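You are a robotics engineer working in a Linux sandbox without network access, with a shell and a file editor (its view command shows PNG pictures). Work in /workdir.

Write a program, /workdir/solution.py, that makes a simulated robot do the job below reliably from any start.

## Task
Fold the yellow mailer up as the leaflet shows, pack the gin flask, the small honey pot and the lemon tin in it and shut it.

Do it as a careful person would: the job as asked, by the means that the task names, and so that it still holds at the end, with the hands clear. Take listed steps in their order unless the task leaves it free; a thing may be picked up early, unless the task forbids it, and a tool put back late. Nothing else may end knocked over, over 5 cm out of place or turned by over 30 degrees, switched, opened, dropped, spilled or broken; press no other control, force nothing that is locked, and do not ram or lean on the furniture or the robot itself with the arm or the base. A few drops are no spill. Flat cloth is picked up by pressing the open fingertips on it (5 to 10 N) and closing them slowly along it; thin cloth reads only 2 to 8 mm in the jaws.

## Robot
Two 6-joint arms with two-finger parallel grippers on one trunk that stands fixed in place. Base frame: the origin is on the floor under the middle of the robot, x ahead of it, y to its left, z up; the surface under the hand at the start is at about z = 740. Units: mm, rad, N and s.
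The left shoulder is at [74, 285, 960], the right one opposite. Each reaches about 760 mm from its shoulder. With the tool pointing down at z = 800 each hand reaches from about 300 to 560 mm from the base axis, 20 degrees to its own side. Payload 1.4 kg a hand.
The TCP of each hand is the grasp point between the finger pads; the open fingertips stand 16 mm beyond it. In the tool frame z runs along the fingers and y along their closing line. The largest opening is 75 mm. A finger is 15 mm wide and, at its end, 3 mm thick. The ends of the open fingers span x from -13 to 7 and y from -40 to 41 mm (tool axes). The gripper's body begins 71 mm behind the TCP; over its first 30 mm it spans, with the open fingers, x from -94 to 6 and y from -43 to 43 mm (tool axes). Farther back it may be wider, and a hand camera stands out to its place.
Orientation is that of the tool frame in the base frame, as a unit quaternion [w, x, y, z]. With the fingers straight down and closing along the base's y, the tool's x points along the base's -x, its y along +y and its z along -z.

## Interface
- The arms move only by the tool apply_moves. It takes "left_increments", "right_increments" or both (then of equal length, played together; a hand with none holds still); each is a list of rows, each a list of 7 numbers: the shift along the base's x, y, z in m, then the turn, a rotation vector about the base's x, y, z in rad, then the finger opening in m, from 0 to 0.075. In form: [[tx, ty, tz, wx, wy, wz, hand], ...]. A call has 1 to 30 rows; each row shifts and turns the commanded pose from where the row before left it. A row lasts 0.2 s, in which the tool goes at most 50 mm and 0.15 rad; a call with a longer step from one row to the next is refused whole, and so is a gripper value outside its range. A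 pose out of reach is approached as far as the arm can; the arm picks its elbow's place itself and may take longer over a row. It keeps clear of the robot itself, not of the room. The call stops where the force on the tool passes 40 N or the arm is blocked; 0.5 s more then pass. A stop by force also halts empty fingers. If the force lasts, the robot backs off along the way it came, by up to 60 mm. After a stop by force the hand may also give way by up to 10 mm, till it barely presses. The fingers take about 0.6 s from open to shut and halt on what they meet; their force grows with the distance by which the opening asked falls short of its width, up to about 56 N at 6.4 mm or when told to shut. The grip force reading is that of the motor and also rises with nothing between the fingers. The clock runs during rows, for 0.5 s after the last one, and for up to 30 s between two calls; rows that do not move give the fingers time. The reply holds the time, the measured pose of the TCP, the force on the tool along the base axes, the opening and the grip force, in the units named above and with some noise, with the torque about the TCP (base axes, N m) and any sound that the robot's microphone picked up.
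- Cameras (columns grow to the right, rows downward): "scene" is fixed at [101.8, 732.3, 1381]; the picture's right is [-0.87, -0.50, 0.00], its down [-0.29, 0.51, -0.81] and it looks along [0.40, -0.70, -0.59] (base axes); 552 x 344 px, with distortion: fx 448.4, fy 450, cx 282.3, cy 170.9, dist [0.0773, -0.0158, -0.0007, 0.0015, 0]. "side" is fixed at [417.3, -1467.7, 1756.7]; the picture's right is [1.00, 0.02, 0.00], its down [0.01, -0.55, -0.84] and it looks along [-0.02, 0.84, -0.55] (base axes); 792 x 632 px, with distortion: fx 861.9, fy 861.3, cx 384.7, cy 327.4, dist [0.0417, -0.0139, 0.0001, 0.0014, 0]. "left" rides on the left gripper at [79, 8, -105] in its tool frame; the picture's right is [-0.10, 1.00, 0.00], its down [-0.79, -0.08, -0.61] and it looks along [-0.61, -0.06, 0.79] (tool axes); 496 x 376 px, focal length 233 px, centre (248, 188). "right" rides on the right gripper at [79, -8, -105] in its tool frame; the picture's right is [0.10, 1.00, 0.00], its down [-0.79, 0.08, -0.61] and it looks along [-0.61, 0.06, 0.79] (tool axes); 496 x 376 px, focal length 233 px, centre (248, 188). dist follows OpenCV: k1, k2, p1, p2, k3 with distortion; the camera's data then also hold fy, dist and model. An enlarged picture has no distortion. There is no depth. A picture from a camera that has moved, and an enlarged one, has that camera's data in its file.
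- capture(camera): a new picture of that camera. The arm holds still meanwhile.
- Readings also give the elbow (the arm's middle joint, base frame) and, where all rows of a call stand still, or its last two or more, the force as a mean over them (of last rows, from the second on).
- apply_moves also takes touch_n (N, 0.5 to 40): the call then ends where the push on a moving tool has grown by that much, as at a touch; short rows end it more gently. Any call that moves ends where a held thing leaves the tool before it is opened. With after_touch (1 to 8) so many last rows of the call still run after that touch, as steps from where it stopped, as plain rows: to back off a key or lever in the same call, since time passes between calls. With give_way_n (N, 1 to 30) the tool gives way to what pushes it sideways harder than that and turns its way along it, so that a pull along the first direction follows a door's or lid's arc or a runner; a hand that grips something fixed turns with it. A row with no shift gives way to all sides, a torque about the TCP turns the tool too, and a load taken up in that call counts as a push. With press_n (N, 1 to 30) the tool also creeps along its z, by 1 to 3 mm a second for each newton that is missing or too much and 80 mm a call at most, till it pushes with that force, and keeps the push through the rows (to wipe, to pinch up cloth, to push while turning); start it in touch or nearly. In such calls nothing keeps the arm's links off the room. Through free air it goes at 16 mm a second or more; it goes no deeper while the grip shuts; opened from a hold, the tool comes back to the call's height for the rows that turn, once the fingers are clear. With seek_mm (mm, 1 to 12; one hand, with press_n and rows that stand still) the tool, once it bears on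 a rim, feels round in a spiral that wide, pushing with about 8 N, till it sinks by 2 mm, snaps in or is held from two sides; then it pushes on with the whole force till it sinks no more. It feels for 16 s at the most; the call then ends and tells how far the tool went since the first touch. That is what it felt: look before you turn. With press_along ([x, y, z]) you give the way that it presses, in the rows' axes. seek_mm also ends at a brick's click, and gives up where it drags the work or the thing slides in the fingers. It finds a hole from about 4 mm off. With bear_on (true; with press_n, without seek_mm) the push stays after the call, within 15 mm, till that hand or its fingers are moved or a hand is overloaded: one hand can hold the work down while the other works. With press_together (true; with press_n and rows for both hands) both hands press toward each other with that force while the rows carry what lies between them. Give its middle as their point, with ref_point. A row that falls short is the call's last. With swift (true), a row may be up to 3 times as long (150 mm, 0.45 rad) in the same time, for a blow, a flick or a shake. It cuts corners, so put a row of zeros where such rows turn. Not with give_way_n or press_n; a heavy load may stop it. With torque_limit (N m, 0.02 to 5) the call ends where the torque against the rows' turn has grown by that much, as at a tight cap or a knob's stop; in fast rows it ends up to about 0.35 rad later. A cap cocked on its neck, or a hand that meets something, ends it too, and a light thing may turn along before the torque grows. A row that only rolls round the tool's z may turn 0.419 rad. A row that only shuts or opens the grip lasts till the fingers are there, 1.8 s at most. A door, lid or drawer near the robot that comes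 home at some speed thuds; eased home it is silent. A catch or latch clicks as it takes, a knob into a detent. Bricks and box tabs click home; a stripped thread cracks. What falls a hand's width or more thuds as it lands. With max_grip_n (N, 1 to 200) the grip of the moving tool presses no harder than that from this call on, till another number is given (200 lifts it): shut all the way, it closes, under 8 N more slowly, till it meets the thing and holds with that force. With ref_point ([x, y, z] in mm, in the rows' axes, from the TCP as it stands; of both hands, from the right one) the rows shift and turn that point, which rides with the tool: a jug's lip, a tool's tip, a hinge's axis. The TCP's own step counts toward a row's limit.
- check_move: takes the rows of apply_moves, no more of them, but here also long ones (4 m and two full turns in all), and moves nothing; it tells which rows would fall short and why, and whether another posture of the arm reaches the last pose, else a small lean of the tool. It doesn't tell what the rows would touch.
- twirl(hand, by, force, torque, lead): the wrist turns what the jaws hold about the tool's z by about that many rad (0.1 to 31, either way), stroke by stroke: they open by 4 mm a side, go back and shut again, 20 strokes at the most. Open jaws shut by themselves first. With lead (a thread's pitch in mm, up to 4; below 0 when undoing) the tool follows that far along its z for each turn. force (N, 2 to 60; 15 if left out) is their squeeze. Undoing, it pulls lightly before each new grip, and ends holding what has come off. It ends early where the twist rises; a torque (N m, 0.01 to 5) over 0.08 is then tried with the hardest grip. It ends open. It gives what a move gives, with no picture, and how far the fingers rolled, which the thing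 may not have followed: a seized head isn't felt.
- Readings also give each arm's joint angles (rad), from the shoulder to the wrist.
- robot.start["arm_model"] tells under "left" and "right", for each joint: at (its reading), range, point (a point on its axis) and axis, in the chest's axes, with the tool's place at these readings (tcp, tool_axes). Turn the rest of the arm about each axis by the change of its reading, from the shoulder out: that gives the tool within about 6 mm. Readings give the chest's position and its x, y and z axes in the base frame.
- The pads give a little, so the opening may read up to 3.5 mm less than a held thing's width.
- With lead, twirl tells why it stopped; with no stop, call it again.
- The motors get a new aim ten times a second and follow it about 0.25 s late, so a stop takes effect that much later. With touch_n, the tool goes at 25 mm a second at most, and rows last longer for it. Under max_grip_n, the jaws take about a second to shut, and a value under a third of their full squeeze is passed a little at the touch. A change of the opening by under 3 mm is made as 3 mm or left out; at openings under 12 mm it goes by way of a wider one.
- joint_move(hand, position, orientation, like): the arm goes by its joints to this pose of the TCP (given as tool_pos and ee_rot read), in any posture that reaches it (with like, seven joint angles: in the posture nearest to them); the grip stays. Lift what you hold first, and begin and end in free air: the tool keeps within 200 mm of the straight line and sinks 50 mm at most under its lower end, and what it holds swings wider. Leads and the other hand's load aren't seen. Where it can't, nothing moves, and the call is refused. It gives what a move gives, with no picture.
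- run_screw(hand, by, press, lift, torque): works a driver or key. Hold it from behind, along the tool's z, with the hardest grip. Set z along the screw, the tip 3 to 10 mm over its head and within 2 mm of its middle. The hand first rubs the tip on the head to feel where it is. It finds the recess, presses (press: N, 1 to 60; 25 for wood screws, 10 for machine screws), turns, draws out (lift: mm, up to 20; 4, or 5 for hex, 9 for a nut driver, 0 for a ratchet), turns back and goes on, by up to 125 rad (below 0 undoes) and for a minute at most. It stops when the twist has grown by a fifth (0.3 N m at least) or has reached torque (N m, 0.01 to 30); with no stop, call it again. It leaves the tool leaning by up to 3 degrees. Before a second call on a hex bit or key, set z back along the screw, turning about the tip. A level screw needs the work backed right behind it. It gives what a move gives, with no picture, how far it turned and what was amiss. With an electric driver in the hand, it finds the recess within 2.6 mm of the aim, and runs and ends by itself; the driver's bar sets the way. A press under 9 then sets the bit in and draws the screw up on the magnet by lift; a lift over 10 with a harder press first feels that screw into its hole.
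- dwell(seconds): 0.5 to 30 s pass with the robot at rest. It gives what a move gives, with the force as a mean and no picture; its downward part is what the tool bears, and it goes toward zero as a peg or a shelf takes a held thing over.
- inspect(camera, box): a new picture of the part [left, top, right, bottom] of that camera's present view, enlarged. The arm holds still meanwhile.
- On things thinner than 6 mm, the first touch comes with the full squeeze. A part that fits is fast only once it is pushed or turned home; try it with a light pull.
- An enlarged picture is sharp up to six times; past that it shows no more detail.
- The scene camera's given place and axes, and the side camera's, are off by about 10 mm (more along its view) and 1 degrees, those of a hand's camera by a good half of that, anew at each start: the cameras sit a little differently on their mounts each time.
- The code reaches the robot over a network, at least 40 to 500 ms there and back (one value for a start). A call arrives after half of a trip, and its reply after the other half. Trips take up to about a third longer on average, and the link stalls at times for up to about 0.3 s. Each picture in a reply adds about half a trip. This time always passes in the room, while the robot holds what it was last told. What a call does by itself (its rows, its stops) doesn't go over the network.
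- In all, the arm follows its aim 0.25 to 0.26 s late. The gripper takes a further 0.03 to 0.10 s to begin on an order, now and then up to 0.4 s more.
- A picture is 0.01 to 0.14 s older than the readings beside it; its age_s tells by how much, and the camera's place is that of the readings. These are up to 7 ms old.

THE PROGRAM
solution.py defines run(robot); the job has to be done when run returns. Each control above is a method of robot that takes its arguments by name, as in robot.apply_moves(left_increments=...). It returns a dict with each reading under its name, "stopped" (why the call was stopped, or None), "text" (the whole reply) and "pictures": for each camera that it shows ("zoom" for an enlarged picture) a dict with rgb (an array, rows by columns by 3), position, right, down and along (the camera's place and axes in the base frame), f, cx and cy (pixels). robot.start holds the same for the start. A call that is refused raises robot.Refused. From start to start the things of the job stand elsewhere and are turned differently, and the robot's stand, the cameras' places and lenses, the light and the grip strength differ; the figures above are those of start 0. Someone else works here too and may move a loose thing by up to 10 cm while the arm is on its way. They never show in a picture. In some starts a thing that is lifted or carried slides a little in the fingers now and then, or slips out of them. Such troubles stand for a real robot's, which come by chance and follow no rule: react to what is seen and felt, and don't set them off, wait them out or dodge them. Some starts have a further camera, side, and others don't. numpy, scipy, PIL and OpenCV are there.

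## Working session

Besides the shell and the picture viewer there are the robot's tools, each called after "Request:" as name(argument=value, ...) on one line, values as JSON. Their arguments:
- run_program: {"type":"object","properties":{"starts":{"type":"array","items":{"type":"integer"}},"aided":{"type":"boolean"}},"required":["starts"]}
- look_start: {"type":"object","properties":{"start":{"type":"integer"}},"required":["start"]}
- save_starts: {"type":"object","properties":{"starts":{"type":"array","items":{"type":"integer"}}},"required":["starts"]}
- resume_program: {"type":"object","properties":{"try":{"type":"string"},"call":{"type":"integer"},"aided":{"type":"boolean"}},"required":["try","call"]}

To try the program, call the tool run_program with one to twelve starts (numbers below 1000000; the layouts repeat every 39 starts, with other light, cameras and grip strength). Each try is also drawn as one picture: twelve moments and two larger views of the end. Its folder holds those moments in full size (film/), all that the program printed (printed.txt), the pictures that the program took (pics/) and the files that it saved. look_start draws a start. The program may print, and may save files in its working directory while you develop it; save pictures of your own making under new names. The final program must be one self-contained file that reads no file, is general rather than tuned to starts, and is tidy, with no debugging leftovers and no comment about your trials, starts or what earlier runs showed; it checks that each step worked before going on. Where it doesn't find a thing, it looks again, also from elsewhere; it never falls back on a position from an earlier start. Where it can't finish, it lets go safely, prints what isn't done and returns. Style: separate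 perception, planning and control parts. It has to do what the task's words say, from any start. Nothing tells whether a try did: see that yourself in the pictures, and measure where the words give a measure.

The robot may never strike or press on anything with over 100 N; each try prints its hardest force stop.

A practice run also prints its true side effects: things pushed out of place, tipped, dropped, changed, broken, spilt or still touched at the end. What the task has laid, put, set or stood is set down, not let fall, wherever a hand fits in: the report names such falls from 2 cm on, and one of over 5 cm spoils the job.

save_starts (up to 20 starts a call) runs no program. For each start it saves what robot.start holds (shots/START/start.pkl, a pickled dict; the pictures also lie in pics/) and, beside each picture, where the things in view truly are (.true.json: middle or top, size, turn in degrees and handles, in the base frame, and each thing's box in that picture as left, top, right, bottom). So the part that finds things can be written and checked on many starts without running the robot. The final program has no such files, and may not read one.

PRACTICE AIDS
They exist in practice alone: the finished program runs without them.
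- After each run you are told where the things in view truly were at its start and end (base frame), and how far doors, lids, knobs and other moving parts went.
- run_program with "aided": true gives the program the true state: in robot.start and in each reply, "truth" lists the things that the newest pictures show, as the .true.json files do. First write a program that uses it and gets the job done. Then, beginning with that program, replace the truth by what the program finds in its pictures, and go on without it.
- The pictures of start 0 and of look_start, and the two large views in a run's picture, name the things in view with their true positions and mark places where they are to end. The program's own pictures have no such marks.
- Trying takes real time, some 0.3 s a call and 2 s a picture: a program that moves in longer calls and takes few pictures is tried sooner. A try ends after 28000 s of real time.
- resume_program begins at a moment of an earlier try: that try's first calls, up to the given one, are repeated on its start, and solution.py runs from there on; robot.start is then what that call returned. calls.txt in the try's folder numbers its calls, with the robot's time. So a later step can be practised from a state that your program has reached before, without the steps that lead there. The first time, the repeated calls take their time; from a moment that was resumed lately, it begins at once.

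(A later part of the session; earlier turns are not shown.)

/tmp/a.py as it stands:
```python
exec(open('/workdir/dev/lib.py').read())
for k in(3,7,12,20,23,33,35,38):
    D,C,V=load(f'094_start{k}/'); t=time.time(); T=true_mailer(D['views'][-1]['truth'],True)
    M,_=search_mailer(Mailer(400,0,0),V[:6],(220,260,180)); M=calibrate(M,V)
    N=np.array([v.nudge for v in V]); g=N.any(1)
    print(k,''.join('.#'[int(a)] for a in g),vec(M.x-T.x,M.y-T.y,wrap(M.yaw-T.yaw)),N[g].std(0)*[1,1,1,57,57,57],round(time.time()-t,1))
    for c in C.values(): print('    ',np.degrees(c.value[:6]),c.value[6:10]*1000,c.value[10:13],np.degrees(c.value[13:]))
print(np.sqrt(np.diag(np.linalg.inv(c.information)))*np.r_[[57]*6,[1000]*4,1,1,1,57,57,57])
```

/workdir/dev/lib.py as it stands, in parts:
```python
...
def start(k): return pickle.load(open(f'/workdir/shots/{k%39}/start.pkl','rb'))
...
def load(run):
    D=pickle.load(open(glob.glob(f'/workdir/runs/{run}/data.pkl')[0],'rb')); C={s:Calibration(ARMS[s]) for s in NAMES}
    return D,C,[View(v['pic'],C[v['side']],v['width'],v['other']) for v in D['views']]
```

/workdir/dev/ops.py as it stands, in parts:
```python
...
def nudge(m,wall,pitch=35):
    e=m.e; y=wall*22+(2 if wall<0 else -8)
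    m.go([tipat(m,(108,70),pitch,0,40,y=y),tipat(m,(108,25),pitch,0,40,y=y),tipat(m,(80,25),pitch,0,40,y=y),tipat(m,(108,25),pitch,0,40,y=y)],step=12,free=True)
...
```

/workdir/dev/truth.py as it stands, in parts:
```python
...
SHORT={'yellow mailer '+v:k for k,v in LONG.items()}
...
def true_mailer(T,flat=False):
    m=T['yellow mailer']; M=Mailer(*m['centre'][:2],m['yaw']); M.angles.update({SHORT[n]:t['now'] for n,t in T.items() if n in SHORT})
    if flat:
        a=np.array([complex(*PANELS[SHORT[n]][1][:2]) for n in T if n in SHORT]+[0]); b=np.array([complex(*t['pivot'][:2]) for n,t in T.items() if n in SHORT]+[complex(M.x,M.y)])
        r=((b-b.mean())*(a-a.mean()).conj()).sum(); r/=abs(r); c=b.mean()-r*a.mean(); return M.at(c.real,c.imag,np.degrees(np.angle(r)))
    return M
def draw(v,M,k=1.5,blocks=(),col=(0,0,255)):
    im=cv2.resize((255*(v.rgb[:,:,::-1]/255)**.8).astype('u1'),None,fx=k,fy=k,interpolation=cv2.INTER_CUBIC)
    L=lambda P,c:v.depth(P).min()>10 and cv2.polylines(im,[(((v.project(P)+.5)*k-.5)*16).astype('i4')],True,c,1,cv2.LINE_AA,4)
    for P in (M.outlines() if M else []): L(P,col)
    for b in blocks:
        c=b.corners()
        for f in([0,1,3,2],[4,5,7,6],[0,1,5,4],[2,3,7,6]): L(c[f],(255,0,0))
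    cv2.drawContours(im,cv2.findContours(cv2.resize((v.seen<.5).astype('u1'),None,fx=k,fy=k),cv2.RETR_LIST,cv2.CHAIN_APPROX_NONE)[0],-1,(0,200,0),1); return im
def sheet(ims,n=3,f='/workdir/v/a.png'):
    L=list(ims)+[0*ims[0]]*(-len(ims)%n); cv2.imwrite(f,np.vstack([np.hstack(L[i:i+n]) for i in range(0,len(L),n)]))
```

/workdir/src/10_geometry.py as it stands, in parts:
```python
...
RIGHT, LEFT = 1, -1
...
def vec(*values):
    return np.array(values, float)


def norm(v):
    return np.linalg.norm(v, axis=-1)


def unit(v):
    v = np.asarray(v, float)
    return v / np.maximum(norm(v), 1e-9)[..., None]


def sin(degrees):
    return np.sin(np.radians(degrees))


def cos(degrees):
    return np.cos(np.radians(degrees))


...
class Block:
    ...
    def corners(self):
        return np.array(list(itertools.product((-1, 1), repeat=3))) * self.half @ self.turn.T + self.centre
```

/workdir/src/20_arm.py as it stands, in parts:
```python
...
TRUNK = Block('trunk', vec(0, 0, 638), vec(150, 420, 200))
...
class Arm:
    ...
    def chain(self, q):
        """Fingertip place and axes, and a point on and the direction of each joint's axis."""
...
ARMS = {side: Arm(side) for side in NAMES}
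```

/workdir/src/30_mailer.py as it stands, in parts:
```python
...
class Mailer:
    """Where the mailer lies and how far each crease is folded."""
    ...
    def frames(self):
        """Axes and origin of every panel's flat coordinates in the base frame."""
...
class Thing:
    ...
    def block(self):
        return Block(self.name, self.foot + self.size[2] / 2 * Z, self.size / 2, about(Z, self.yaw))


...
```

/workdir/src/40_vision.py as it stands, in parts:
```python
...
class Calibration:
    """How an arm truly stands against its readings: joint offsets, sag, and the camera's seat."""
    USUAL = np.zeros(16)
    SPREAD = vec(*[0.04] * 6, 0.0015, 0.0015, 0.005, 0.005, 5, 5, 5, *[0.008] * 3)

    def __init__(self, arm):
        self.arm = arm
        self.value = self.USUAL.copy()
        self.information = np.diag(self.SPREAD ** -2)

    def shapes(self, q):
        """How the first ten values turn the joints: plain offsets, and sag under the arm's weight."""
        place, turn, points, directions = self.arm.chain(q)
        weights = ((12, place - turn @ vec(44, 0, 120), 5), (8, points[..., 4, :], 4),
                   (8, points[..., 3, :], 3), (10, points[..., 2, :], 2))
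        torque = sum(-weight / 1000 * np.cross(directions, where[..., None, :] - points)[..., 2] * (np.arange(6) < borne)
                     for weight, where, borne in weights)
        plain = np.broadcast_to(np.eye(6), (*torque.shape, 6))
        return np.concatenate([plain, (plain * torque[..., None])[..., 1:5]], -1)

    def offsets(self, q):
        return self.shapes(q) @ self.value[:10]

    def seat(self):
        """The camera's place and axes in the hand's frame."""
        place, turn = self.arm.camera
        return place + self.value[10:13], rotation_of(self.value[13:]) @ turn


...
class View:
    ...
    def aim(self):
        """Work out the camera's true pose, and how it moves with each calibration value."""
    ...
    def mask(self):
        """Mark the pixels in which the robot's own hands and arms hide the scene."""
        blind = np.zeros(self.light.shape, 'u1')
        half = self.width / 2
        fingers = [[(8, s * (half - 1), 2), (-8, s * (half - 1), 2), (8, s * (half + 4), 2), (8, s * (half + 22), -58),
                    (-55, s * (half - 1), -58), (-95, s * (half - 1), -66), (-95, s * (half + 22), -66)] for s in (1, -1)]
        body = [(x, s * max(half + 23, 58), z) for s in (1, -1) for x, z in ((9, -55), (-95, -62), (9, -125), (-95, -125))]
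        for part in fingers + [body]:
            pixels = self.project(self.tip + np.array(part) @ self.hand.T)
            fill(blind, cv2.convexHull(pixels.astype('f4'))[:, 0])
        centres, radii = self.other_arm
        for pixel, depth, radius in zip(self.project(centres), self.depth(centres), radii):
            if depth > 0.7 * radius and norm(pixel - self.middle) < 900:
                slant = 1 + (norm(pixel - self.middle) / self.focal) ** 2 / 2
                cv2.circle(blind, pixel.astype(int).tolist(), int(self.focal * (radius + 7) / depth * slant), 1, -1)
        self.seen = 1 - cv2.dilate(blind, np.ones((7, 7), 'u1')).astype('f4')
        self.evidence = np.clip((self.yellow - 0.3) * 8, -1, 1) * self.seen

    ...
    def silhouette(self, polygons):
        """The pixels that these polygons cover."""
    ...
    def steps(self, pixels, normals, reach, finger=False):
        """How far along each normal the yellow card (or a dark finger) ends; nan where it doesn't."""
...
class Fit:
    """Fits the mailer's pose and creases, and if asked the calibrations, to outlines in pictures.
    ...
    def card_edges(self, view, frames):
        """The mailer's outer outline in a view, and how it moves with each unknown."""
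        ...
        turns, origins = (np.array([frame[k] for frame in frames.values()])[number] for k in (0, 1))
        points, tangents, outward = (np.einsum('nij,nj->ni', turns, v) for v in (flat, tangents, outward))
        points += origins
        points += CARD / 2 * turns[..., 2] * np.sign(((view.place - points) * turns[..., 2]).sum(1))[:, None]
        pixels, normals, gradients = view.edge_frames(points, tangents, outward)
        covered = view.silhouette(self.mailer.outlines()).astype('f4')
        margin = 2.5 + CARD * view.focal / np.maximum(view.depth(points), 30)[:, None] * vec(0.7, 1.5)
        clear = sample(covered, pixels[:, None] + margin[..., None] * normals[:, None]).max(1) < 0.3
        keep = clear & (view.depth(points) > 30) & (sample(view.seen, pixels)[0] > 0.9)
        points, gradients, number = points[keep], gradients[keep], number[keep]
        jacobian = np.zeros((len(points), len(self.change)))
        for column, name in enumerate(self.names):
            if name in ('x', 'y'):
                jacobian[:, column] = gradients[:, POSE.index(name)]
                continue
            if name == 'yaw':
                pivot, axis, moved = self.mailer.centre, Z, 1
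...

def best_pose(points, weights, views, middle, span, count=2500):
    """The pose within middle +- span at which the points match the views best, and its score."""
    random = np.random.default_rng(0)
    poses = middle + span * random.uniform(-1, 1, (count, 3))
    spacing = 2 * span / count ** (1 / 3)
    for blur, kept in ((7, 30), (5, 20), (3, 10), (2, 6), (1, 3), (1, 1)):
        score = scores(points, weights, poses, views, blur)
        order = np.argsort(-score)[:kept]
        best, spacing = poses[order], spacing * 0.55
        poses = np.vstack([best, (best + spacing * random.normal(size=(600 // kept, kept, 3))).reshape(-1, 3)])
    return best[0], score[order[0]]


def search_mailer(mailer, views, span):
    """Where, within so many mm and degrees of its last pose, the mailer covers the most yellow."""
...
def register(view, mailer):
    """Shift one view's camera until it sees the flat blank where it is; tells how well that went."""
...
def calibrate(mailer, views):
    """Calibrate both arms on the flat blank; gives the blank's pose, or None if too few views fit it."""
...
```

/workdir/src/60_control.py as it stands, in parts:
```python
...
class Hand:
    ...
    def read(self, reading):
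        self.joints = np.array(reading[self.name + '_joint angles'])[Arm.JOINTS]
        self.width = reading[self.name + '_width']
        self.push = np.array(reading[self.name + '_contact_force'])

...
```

View /workdir/v/a.png

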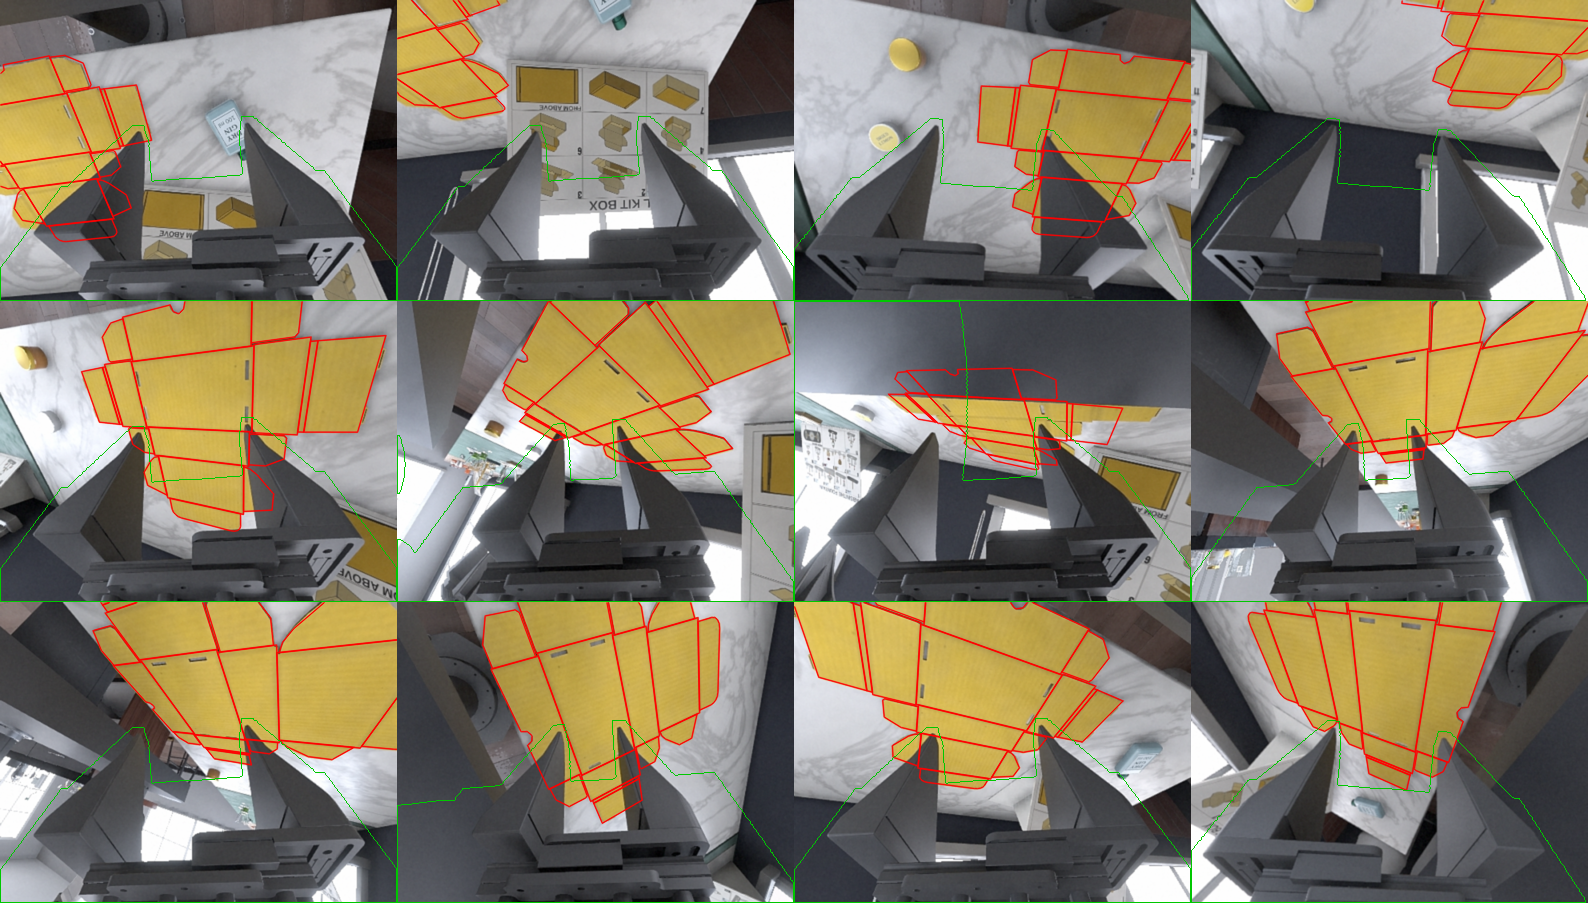

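```bash
cd /workdir && python3 - <<'E'
s=open('src/40_vision.py').read()
a=s.index("        fingers = [[(8, s"); b=s.index("        for part in fingers")
s=s[:a]+"""        fingers = [[(7, s * half, 1), (-8, s * half, 1), (7, s * (half + 3), 1), (7, s * (half + 28), -78),
                    (-64, s * half, -76), (-95, s * half, -88), (-95, s * (half + 28), -88)] for s in (1, -1)]
        body = [(x, s * max(half + 28, 58), z) for s in (1, -1) for x, z in ((8, -75), (-95, -88), (8, -125), (-95, -125))]
"""+s[b:]
s=s.replace("""        centres, radii = self.other_arm
""","""        if self.place[0] < TRUNK.half[0] + 10:
            blind |= self.silhouette([TRUNK.corners()[[1, 3, 7, 5]]])
        centres, radii = self.other_arm
""")
open('src/40_vision.py','w').write(s)
E
cat >> dev/truth.py <<'E'
def marks(fit,v,k=1.5):
    im=draw(v,None,k); px,n,J,noise=fit.card_edges(v,fit.mailer.frames())
    if len(px):
        o=v.steps(px,n,2+2*noise)
        for p,a in zip(px,o): cv2.circle(im,tuple(((p+.5)*k-.5).round().astype(int)),1,(0,0,255) if not abs(a)<2 else (255,0,0),-1)
    return im
E
cat > /tmp/b.py <<'E'
exec(open('/workdir/dev/lib.py').read())
D,C,V=load('094_start3'); T=true_mailer(D['views'][-1]['truth'],True)
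M,_=search_mailer(Mailer(400,0,0),V[:6],(220,260,180)); Fit(None,{},V[:4],learn=True)
ims=[]
for v in (V[6],V[12]): v.aim(); v.mask(); register(v,M); ims.append(marks(Fit(M,{},[v],wobble=14,first=9),v))
sheet(ims,2)
E
python3 /tmp/b.py
```

```text
(no output)
```

View /workdir/v/a.png

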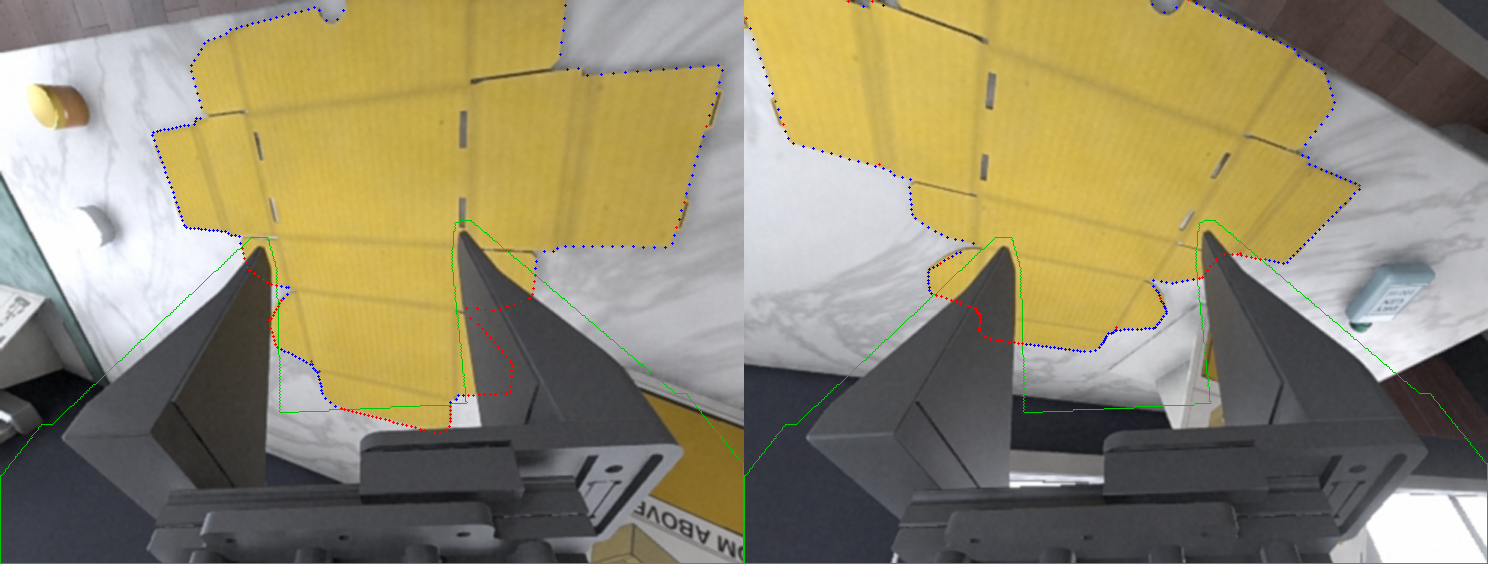

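```bash
cd /workdir && sed -i 's/(sample(view.seen, pixels)\[0\] > 0.9)/(sample(view.seen, pixels) > 0.9)/' src/40_vision.py && python3 /tmp/a.py
```

```text
3 .#######.#########.# [-24.2   1.8   0.6] [0.6 0.7 0.5 0.2 0.1 0.1] 8.1
     [ 2.  -1.7  0.2 -1.   2.2 -1.4] [ 1.3  1.7 10.2 -1.6] [-4.8  0.7  9.7] [ 0.3 -0.3 -0.7]
     [ 0.3 -1.  -0.5  1.4  1.8 -0.9] [1.4 1.6 8.1 7.5] [-7.7  3.   4.3] [ 0.1  0.9 -0.5]
7 #################### [ 6.8 11.9 -0.4] [0.4 0.6 0.4 0.1 0.1 0.1] 7.8
     [ 0.1 -0.6 -0.5  0.8  1.1 -2.6] [0.5 1.4 6.1 0.3] [-3.3 -1.5  9.1] [ 0.1 -0.1  0. ]
     [ 0.3 -1.1 -0.1 -0.5 -1.4 -2. ] [ 1.2  0.5  7.9 -1.2] [-3.8  3.1  5.1] [-0.3 -0.2 -0. ]
12 #################### [-25.   14.1   1.7] [0.5 0.9 0.7 0.2 0.1 0.2] 8.1
     [ 1.8 -0.9 -0.1 -1.5  0.6  1.6] [1.2 0.  9.1 2.3] [-0.3 -5.6  2.4] [ 0.3 -0.6  0.1]
     [-2.2 -1.4  0.9  1.4 -1.4  0.1] [1.3 0.6 7.7 4.5] [ 3.6  3.5 -2.9] [-0.1 -0.3  0.4]
20 #######.##########.# [-26.5   9.4   0.6] [0.5 0.6 0.5 0.2 0.1 0.1] 8.0
     [ 1.1 -1.2  0.5  0.5 -0.3 -0.1] [ 1.4  0.1 10.2  3. ] [2.8 2.5 2.7] [-0.2  0.7 -0.7]
     [ 0.4 -0.9  0.1  1.5  1.7 -0.7] [ 0.4  1.7  5.7 10.3] [ 4.4 -0.9 -3.4] [-0.2  0.1  0.4]
23 #################### [ -9.1 -19.1  -0.4] [0.6 0.6 0.4 0.1 0.1 0.2] 7.5
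     [-1.4 -0.6  0.8  2.7 -2.1  2.9] [ 0.9 -0.6  9.4  2.7] [-3.  -7.4  5.6] [-0.3  0.4 -0.4]
     [-0.5 -2.   1.   0.5 -2.9 -4.1] [1.7 1.8 7.3 8.4] [ 3.1 -2.3  0.8] [-0.6  0.1 -0.5]
33 .################### [ 6.1  8.4 -1.6] [0.4 0.6 0.4 0.1 0.1 0.1] 7.9
     [-1.8 -0.8  0.4  1.6 -0.7  2.7] [ 0.8  0.4  7.4 -0.9] [-0.9  1.2  1.6] [ 0.  -0.9 -0.1]
     [ 1.9 -1.2 -0.6 -2.1  0.8 -2.1] [1.2 1.5 6.5 3.7] [ 0.1  0.4 -3. ] [-0.1  0.1 -0. ]
35 #######.############ [-22.8   6.7   1. ] [0.5 0.5 0.5 0.1 0.1 0.1] 7.4
     [ 2.3 -1.9  0.5 -1.   1.4  3.5] [0.8 2.  7.  4.2] [11.1 -0.8 -5.6] [0.3 0.5 0.5]
     [-0.6 -1.1  0.4  2.3  1.2  0.1] [ 1.2  0.7  8.2 19.8] [  7.6 -13.4  -0.8] [ 0.5  0.1 -0.4]
38 ############.###.### [-21.9  -9.6  -2.1] [0.4 0.8 0.6 0.2 0.1 0.2] 7.2
     [-1.7 -2.7  1.9  1.8  1.3  5.4] [ 3.2 -0.9 14.4  9.4] [ 1.3 -3.   2.7] [ 0.4  0.3 -0.3]
     [ 2.  -1.6  1.1 -2.3 -0.8 -0.1] [ 1.4 -1.5 10.2  9.3] [2.3 2.6 4.2] [ 0.6 -0.1  0.1]
[0.1 0.4 0.5 0.2 0.1 0.2 0.4 1.2 2.3 3.7 0.2 0.4 0.3 0.1 0.1 0.2]
```

```bash
cd /workdir && python3 - <<'E'
s=open('dev/truth.py').read()
s=s.replace("for n in T if n in SHORT]+[0])","for n in T if n in SHORT and 'ear' not in n and 'wing' not in n]+[0])").replace("for n,t in T.items() if n in SHORT]+[complex","for n,t in T.items() if n in SHORT and 'ear' not in n and 'wing' not in n]+[complex")
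open('dev/truth.py','w').write(s)
s=open('src/40_vision.py').read()
s=s.replace("USUAL = np.zeros(16)","USUAL = vec(*[0] * 6, 0.0012, 0.001, 0.008, 0.007, *[0] * 6)").replace("0.0015, 0.0015, 0.005, 0.005, 5","0.0005, 0.0007, 0.002, 0.003, 5")
s=s.replace("def best_pose(points, weights, views, middle, span, count=2500):","def best_pose(points, weights, views, middle, span):")
s=s.replace("    poses = middle + span *","    count = int(np.clip(np.prod(span / (9, 9, 5)), 150, 5000))\n    poses = middle + span *")
s=s.replace("size=(600 // kept, kept, 3)","size=(max(count // 5, 90) // kept, kept, 3)")
open('src/40_vision.py','w').write(s)
E
python3 /tmp/a.py
```

```text
3 .################### [-5.4  2.5  0.5] [0.5 0.7 0.4 0.2 0.1 0.1] 3.9
     [ 1.9 -1.9  0.6 -0.9  2.  -1.5] [1.5 1.3 9.  4. ] [-4.7  0.9  9.8] [ 0.4 -0.3 -0.6]
     [ 0.3 -0.7 -0.5  1.4  1.8 -0.9] [1.2 1.3 8.2 8.3] [-7.7  3.   4.4] [ 0.   0.8 -0.5]
7 #################### [-4.1 -4.5 -0.5] [0.4 0.6 0.4 0.1 0.1 0.1] 3.9
     [ 0.  -0.8 -0.3  0.8  1.1 -2.6] [0.6 1.2 6.7 4. ] [-3.3 -1.4  9.2] [ 0.1 -0.1  0.1]
     [ 0.3 -1.1 -0.3 -0.5 -1.3 -2. ] [1.3 1.  7.8 4.9] [-3.8  3.1  5.1] [-0.3 -0.2 -0. ]
12 #################### [-5.1 10.3  1.7] [0.5 0.9 0.7 0.2 0.1 0.2] 3.9
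     [ 1.9 -1.  -0.4 -1.5  0.6  1.6] [1.2 0.8 8.8 6.4] [-0.3 -5.7  2.4] [ 0.3 -0.6  0.1]
     [-2.2 -1.4  0.8  1.4 -1.4  0.1] [1.3 1.  7.8 7. ] [ 3.6  3.5 -2.9] [-0.1 -0.3  0.3]
20 #######.############ [-8.2  3.4  0.6] [0.4 0.6 0.5 0.2 0.1 0.1] 3.8
     [ 0.9 -1.4  0.5  0.6 -0.5 -0.3] [1.7 0.3 8.  7.3] [3.  2.8 2.9] [-0.1  0.6 -0.6]
     [ 0.5 -0.9  0.1  1.5  1.7 -0.7] [ 0.5  1.3  7.3 10. ] [ 4.4 -0.9 -3.4] [-0.2  0.2  0.4]
23 ##########.######### [-12.2   0.1  -0.4] [0.6 0.6 0.5 0.1 0.1 0.2] 3.6
     [-1.3 -0.8  0.4  2.7 -2.1  2.9] [1.  0.6 9.1 5.7] [-3.  -7.4  5.7] [-0.3  0.4 -0.4]
     [-0.5 -2.1  1.3  0.5 -2.9 -4. ] [1.7 1.3 7.7 9.9] [ 3.1 -2.4  0.8] [-0.6  0.2 -0.5]
33 .################### [-4.5 -8.1 -1.6] [0.4 0.6 0.4 0.1 0.1 0.1] 3.8
     [-1.8 -1.   0.3  1.6 -0.7  2.7] [0.9 0.9 7.6 3.3] [-0.8  1.2  1.6] [ 0.  -0.9 -0.1]
     [ 2.  -1.2 -0.5 -2.   0.8 -2.1] [1.2 1.2 6.8 6.6] [ 0.1  0.4 -2.9] [-0.1  0.1 -0. ]
35 ###########.######## [-3.8  6.8  1. ] [0.5 0.4 0.5 0.1 0.1 0.1] 3.8
     [ 2.2 -2.1  0.7 -1.   1.4  3.5] [1.1 1.5 8.2 8.1] [11.1 -0.8 -5.6] [0.3 0.4 0.5]
     [-0.5 -1.3  0.1  2.4  1.2  0. ] [ 1.5  1.   8.9 15.5] [  7.5 -13.3  -1. ] [ 0.5  0.2 -0.4]
38 ############.###.### [-1.7 -8.1 -2. ] [0.4 0.8 0.6 0.2 0.1 0.2] 3.9
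     [-1.7 -2.3  1.3  1.8  1.2  5.4] [ 2.6  0.6 11.1 11. ] [ 1.4 -3.   2.7] [ 0.4  0.3 -0.3]
     [ 2.  -1.6  0.5 -2.2 -0.8 -0.1] [1.4 0.2 8.9 9.8] [2.3 2.6 4.3] [ 0.6 -0.2  0.1]
[0.1 0.3 0.4 0.2 0.1 0.2 0.3 0.6 1.5 2.6 0.2 0.4 0.3 0.1 0.1 0.2]
```

```bash
cd /workdir && cat > /tmp/c.py <<'E'
exec(open('/workdir/dev/lib.py').read())
out=[]
for k in(3,7,12,20,23,33,35,38):
    D,C,V=load(f'094_start{k}'); T=true_mailer(D['views'][-1]['truth'],True)
    M,_=search_mailer(Mailer(400,0,0),V[:6],(220,260,180)); M=calibrate(M,V); L=[]
    for v in V:
        if not v.nudge.any(): continue
        f=Fit(M,{},[v],wobble=30,first=9); L.append(dict(side=v.calibration.arm.side,q=v.q,place=v.place,turn=v.turn,cov=f.covariance,nudge=v.nudge,tw=v.twists,val=v.calibration.value,quality=f.quality))
    out.append(dict(k=k,M=(M.x,M.y,M.yaw),T=(T.x,T.y,T.yaw),L=L,moves=D['moves'],chest=(start(k)['chest position'],start(k)['chest axes'])))
pickle.dump(out,open('/tmp/cal.pkl','wb'))
E
python3 /tmp/c.py; cat > /tmp/d.py <<'E'
exec(open('/workdir/dev/lib.py').read())
O=pickle.load(open('/tmp/cal.pkl','rb'))
def solve(o,sb,sc,back=0,wob=(.6,.002),show=False):
    # params: 2x16 cal, 2x6 own base, 6 common
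    S=np.r_[Calibration.SPREAD,Calibration.SPREAD,sb,sb,sc]+1e-9; S[[10,11,12,26,27,28]]=.5; H=np.diag(S**-2); g=np.zeros(50); rows=[]
    for l in o['L']:
        i=int(l['side']==LEFT); A=np.zeros((6,50)); A[:,16*i:16*i+16]=l['tw']
        B=lambda o:np.block([[np.eye(3),np.cross(np.eye(3),l['place']-o).T],[np.zeros((3,3)),np.eye(3)]])
        A[:,32+6*i:38+6*i]=B(ARMS[l['side']].foot); A[:,44:]=B(vec(0,0,960))
        d=l['val']-Calibration.USUAL; d[10:13]=0; y=l['nudge']+l['tw']@d
        W=np.linalg.inv(l['cov']+np.diag([wob[0]]*3+[wob[1]]*3)**2); H+=A.T@W@A; g+=A.T@W@y; rows.append((A,W,y))
    x=np.linalg.solve(H,g); chi=sum((y-A@x)@W@(y-A@x) for A,W,y in rows)+((x/S)**2).sum()
    ev=chi+np.linalg.slogdet(H)[1]+2*np.log(S).sum()-sum(np.linalg.slogdet(W)[1] for _,W,_ in rows)
    if show: print(o['k'],x[44:]*[1,1,1,57,57,57],x[32:38]*[1,1,1,57,57,57],x[38:44]*[1,1,1,57,57,57],round(chi/len(rows)/6,2))
    return ev
Z6=np.zeros(6); C0=vec(30,30,0,0,0,.1)
for name,sb,sc in[('none',Z6,C0),('z',Z6,vec(30,30,3,0,0,.1)),('tilt',Z6,vec(30,30,0,.01,.01,.1)),('ztilt',Z6,vec(30,30,3,.01,.01,.1)),('own',vec(2,2,2,.005,.005,0),C0),('both',vec(2,2,2,.005,.005,0),vec(30,30,3,.01,.01,.1))]:
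    print(name,[round(sum(solve(o,sb,sc,wob=w) for o in O)) for w in((.3,.001),(.45,.0015),(.6,.002),(.9,.003))])
for o in O: solve(o,vec(2,2,2,.005,.005,0),vec(30,30,3,.01,.01,.1),show=True)
print([o['chest'] for o in O[:3]])
E
python3 /tmp/d.py
```

```text
none [-1178, -1904, -2270, -2551]
z [-1184, -1901, -2265, -2545]
tilt [-2393, -2745, -2872, -2887]
ztilt [-2472, -2787, -2897, -2897]
own [-2672, -2905, -2972, -2932]
both [-2735, -2956, -3015, -2963]
3 [-1.4  1.4 -1.8 -0.1 -0.9 -0.2] [-0.1  3.9  0.1 -0.  -0.1  0. ] [ 0.1 -3.9 -0.9  0.1 -0.1  0. ] 0.86
7 [ 0.  -0.3 -0.5  0.3 -0.5  0. ] [ 0.   1.  -1.  -0.1 -0.1 -0. ] [-0.  -1.   0.7  0.  -0.  -0. ] 0.9
12 [ 0.4  0.1 -1.8 -0.  -0.9  0.2] [-0.3  1.1 -0.3 -0.4 -0.1  0. ] [ 0.3 -1.1 -0.5  0.4 -0.1  0. ] 1.01
20 [-0.7 -0.7 -1.7 -0.2 -0.6 -0.1] [-0.   3.  -0.2 -0.3 -0.2  0. ] [ 0.  -3.  -0.5  0.2  0.  -0. ] 0.89
23 [ 0.7  0.6 -2.2 -0.2 -0.5 -0.2] [ 0.  -2.4 -0.2 -0.  -0.2 -0. ] [-0.   2.4 -0.8  0.   0.   0. ] 1.11
33 [ 0.2  0.1 -1.2 -0.  -0.5 -0.1] [ 0.3  1.2 -0.7  0.  -0.3 -0. ] [-0.3 -1.2  0.2 -0.1  0.1 -0. ] 0.87
35 [-0.2  1.1 -0.2 -0.2 -0.6 -0.1] [-0.2  1.7  0.1  0.   0.2  0. ] [ 0.2 -1.7 -0.2 -0.1 -0.3  0. ] 0.86
38 [-0.2  0.6 -0.6 -0.1 -0.8 -0.1] [ 0.3 -0.4 -0.8 -0.6 -0.3 -0. ] [-0.3  0.4  0.5  0.4  0.1 -0. ] 0.95
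[([-0.2, 0.0, 960.2], [[1.0, 0.0, 0.0], [0.0, 1.0, 0.0], [0.0, 0.0, 1.0]]), ([0.1, 0.1, 959.8], [[1.0, 0.0, 0.0], [0.0, 1.0, 0.0], [0.0, 0.0, 1.0]]), ([0.0, 0.0, 960.0], [[1.0, 0.0, 0.0], [0.0, 1.0, 0.0], [0.0, 0.0, 1.0]])]
```

```bash
cd /workdir && cat > /tmp/d.py <<'E'
exec(open('/workdir/dev/lib.py').read())
O=pickle.load(open('/tmp/cal.pkl','rb'))
def feats(o,l):
    A=ARMS[l['side']]; q=l['q']; J=l['tw'][:,:6]; p,R,P,D=A.chain(q); C=l['place']; c=Calibration(A); tau=c.shapes(q)[:,6:].sum(1)
    mv=min((m for m in o['moves'] if m[0]==A.name),key=lambda m:norm(m[2]-q)); sl=mv[3]*(norm(mv[2]-q)<.02)
    T=lambda d:np.r_[d,0,0,0]; Rr=lambda a,o:np.r_[np.cross(a,C-o),a]
    t6=-12e-3*np.cross(D[5],p-R@vec(44,0,120)-P[5])[2]
    out=unit(P[1]-P[0]); q0=vec(.4,.4,1.4,1.2,1.5,.3)
    return dict(dq=(J,[.04]*6),sag=(l['tw'][:,6:10],[.002,.002,.01,.01]),seat=(l['tw'][:,10:],[.5]*3+[.004]*3),
      gain=(J*(q-q0),[.008]*6),sin=(np.hstack([J*np.sin(q-q0),J*(1-np.cos(q-q0))]),[.008]*12),sin2=(np.hstack([J*np.sin(2*q),J*np.cos(2*q)]),[.002]*12),back=(J*sl,[.002]*6),gb=((J*np.tanh(tau/.1))[:,3:5],[.004]*2),
      shift=(np.eye(6)[:,:3],[2]*3),tilt=(np.array([Rr(X,A.foot),Rr(Y,A.foot)]).T,[.008]*2),
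      link=(np.array([T(unit(P[2]-P[1])),T(unit(P[3]-P[2])),T(unit(P[4]-P[3])),T(R[:,2]),T(out),T(D[1]),T(R[:,0]),T(R[:,1])]).T,[1.5]*8),
      skew=(np.array([Rr(out,P[1]),Rr(unit(P[2]-P[1]),P[2]),Rr(unit(P[3]-P[2]),P[3]),Rr(unit(P[4]-P[3]),P[4]),Rr(R[:,0],P[4]),Rr(R[:,1],P[4])]).T,[.005]*6)),np.array([T(X),T(Y),Rr(Z,vec(400,0,0))]).T
for o in O:
    for l in o['L']: l['F']=feats(o,l)
def solve(o,names,wob):
    s=np.concatenate([o['L'][0]['F'][0][n][1] for n in names]); n=len(s); S=np.r_[s,s,30,30,.1]; H=np.diag(S**-2); g=np.zeros(len(S)); rows=[]
    for l in o['L']:
        i=int(l['side']==LEFT); A=np.zeros((6,len(S))); A[:,n*i:n*i+n]=np.hstack([l['F'][0][k][0] for k in names]); A[:,-3:]=l['F'][1]
        d=l['val']-Calibration.USUAL; d[10:]=0; y=l['nudge']+l['tw']@d
        W=np.linalg.inv(l['cov']+np.diag([wob[0]]*3+[wob[1]]*3)**2); H+=A.T@W@A; g+=A.T@W@y; rows.append((A,W,y))
    x=np.linalg.solve(H,g); chi=sum((y-A@x)@W@(y-A@x) for A,W,y in rows)+((x/S)**2).sum()
    return chi+np.linalg.slogdet(H)[1]+2*np.log(S).sum()-sum(np.linalg.slogdet(W)[1] for _,W,_ in rows),x[:2*n].reshape(2,n)
cur=['dq','sag','seat']; WB=((.1,.0003),(.2,.0007),(.3,.001),(.45,.0015),(.6,.002),(.9,.003))
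for rnd in range(5):
    res={n:min((round(sum(solve(o,cur+[n],w)[0] for o in O)),w) for w in WB) for n in O[0]['L'][0]['F'][0] if n not in cur}
    print(res); cur.append(min(res,key=res.get)); w=res[cur[-1]][1]
Xs=np.vstack([solve(o,cur,w)[1] for o in O]); k=0
for n in cur:
    s=np.array(O[0]['L'][0]['F'][0][n][1]); f=np.where(s<.1,1000,1); x=Xs[:,k:k+len(s)]*f; k+=len(s); print(n,'R',x[::2].mean(0),'L',x[1::2].mean(0),'sd',x.std(0))
E
python3 /tmp/d.py
```

```text
{'gain': (-2523, (0.9, 0.003)), 'sin': (-2567, (0.9, 0.003)), 'sin2': (-2609, (0.9, 0.003)), 'back': (-2660, (0.9, 0.003)), 'gb': (-2557, (0.9, 0.003)), 'shift': (-2664, (0.9, 0.003)), 'tilt': (-2928, (0.6, 0.002)), 'link': (-2649, (0.9, 0.003)), 'skew': (-2682, (0.9, 0.003))}
{'gain': (-2897, (0.6, 0.002)), 'sin': (-2913, (0.6, 0.002)), 'sin2': (-2969, (0.6, 0.002)), 'back': (-3086, (0.3, 0.001)), 'gb': (-2920, (0.6, 0.002)), 'shift': (-3014, (0.6, 0.002)), 'link': (-2933, (0.6, 0.002)), 'skew': (-2919, (0.6, 0.002))}
{'gain': (-3017, (0.3, 0.001)), 'sin': (-3017, (0.3, 0.001)), 'sin2': (-3096, (0.3, 0.001)), 'gb': (-3080, (0.3, 0.001)), 'shift': (-3212, (0.2, 0.0007)), 'link': (-3096, (0.3, 0.001)), 'skew': (-3050, (0.3, 0.001))}
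{'gain': (-3123, (0.2, 0.0007)), 'sin': (-3111, (0.1, 0.0003)), 'sin2': (-3196, (0.2, 0.0007)), 'gb': (-3202, (0.2, 0.0007)), 'link': (-3207, (0.2, 0.0007)), 'skew': (-3145, (0.2, 0.0007))}
{'gain': (-3089, (0.2, 0.0007)), 'sin': (-3079, (0.1, 0.0003)), 'sin2': (-3175, (0.1, 0.0003)), 'gb': (-3198, (0.2, 0.0007)), 'skew': (-3134, (0.2, 0.0007))}
dq R [ 0.4 -7.   1.   9.3  2.8 21.4] L [  1.5  -3.7  -3.5   6.6  -6.4 -19.5] sd [21.8  7.6 10.5 29.6 26.1 41.8]
sag R [-0.2 -0.1 -1.6  1. ] L [-0.5  0.2 -3.9  3.1] sd [0.4 0.7 2.6 4.4]
seat R [ 0.1 -0.  -0.1 -1.2 -0.3  0.4] L [ 0.   0.  -0.1  0.5  0.1  0.1] sd [0.1 0.  0.1 1.3 1.2 0.5]
tilt R [ -3.  -13.6] L [  0.5 -11.3] sd [5.  4.1]
back R [-2.5 -0.9  0.  -0.2 -1.1 -0.7] L [-2.5 -0.8 -0.3 -0.2 -0.4 -0.1] sd [0.5 0.7 0.7 0.9 0.6 0.6]
shift R [ 0.   1.7 -0.2] L [-0.  -1.7 -0.6] sd [0.2 2.5 0.8]
link R [-1.2 -0.7 -0.2 -0.7 -0.6  0.4  0.4 -0.2] L [-0.7 -0.7  0.  -1.2 -0.8  0.1  0.1  0. ] sd [0.7 0.8 0.7 0.7 0.6 0.6 0.4 0.3]
gb R [0.7 1.7] L [1.8 2. ] sd [1.2 1.2]
```

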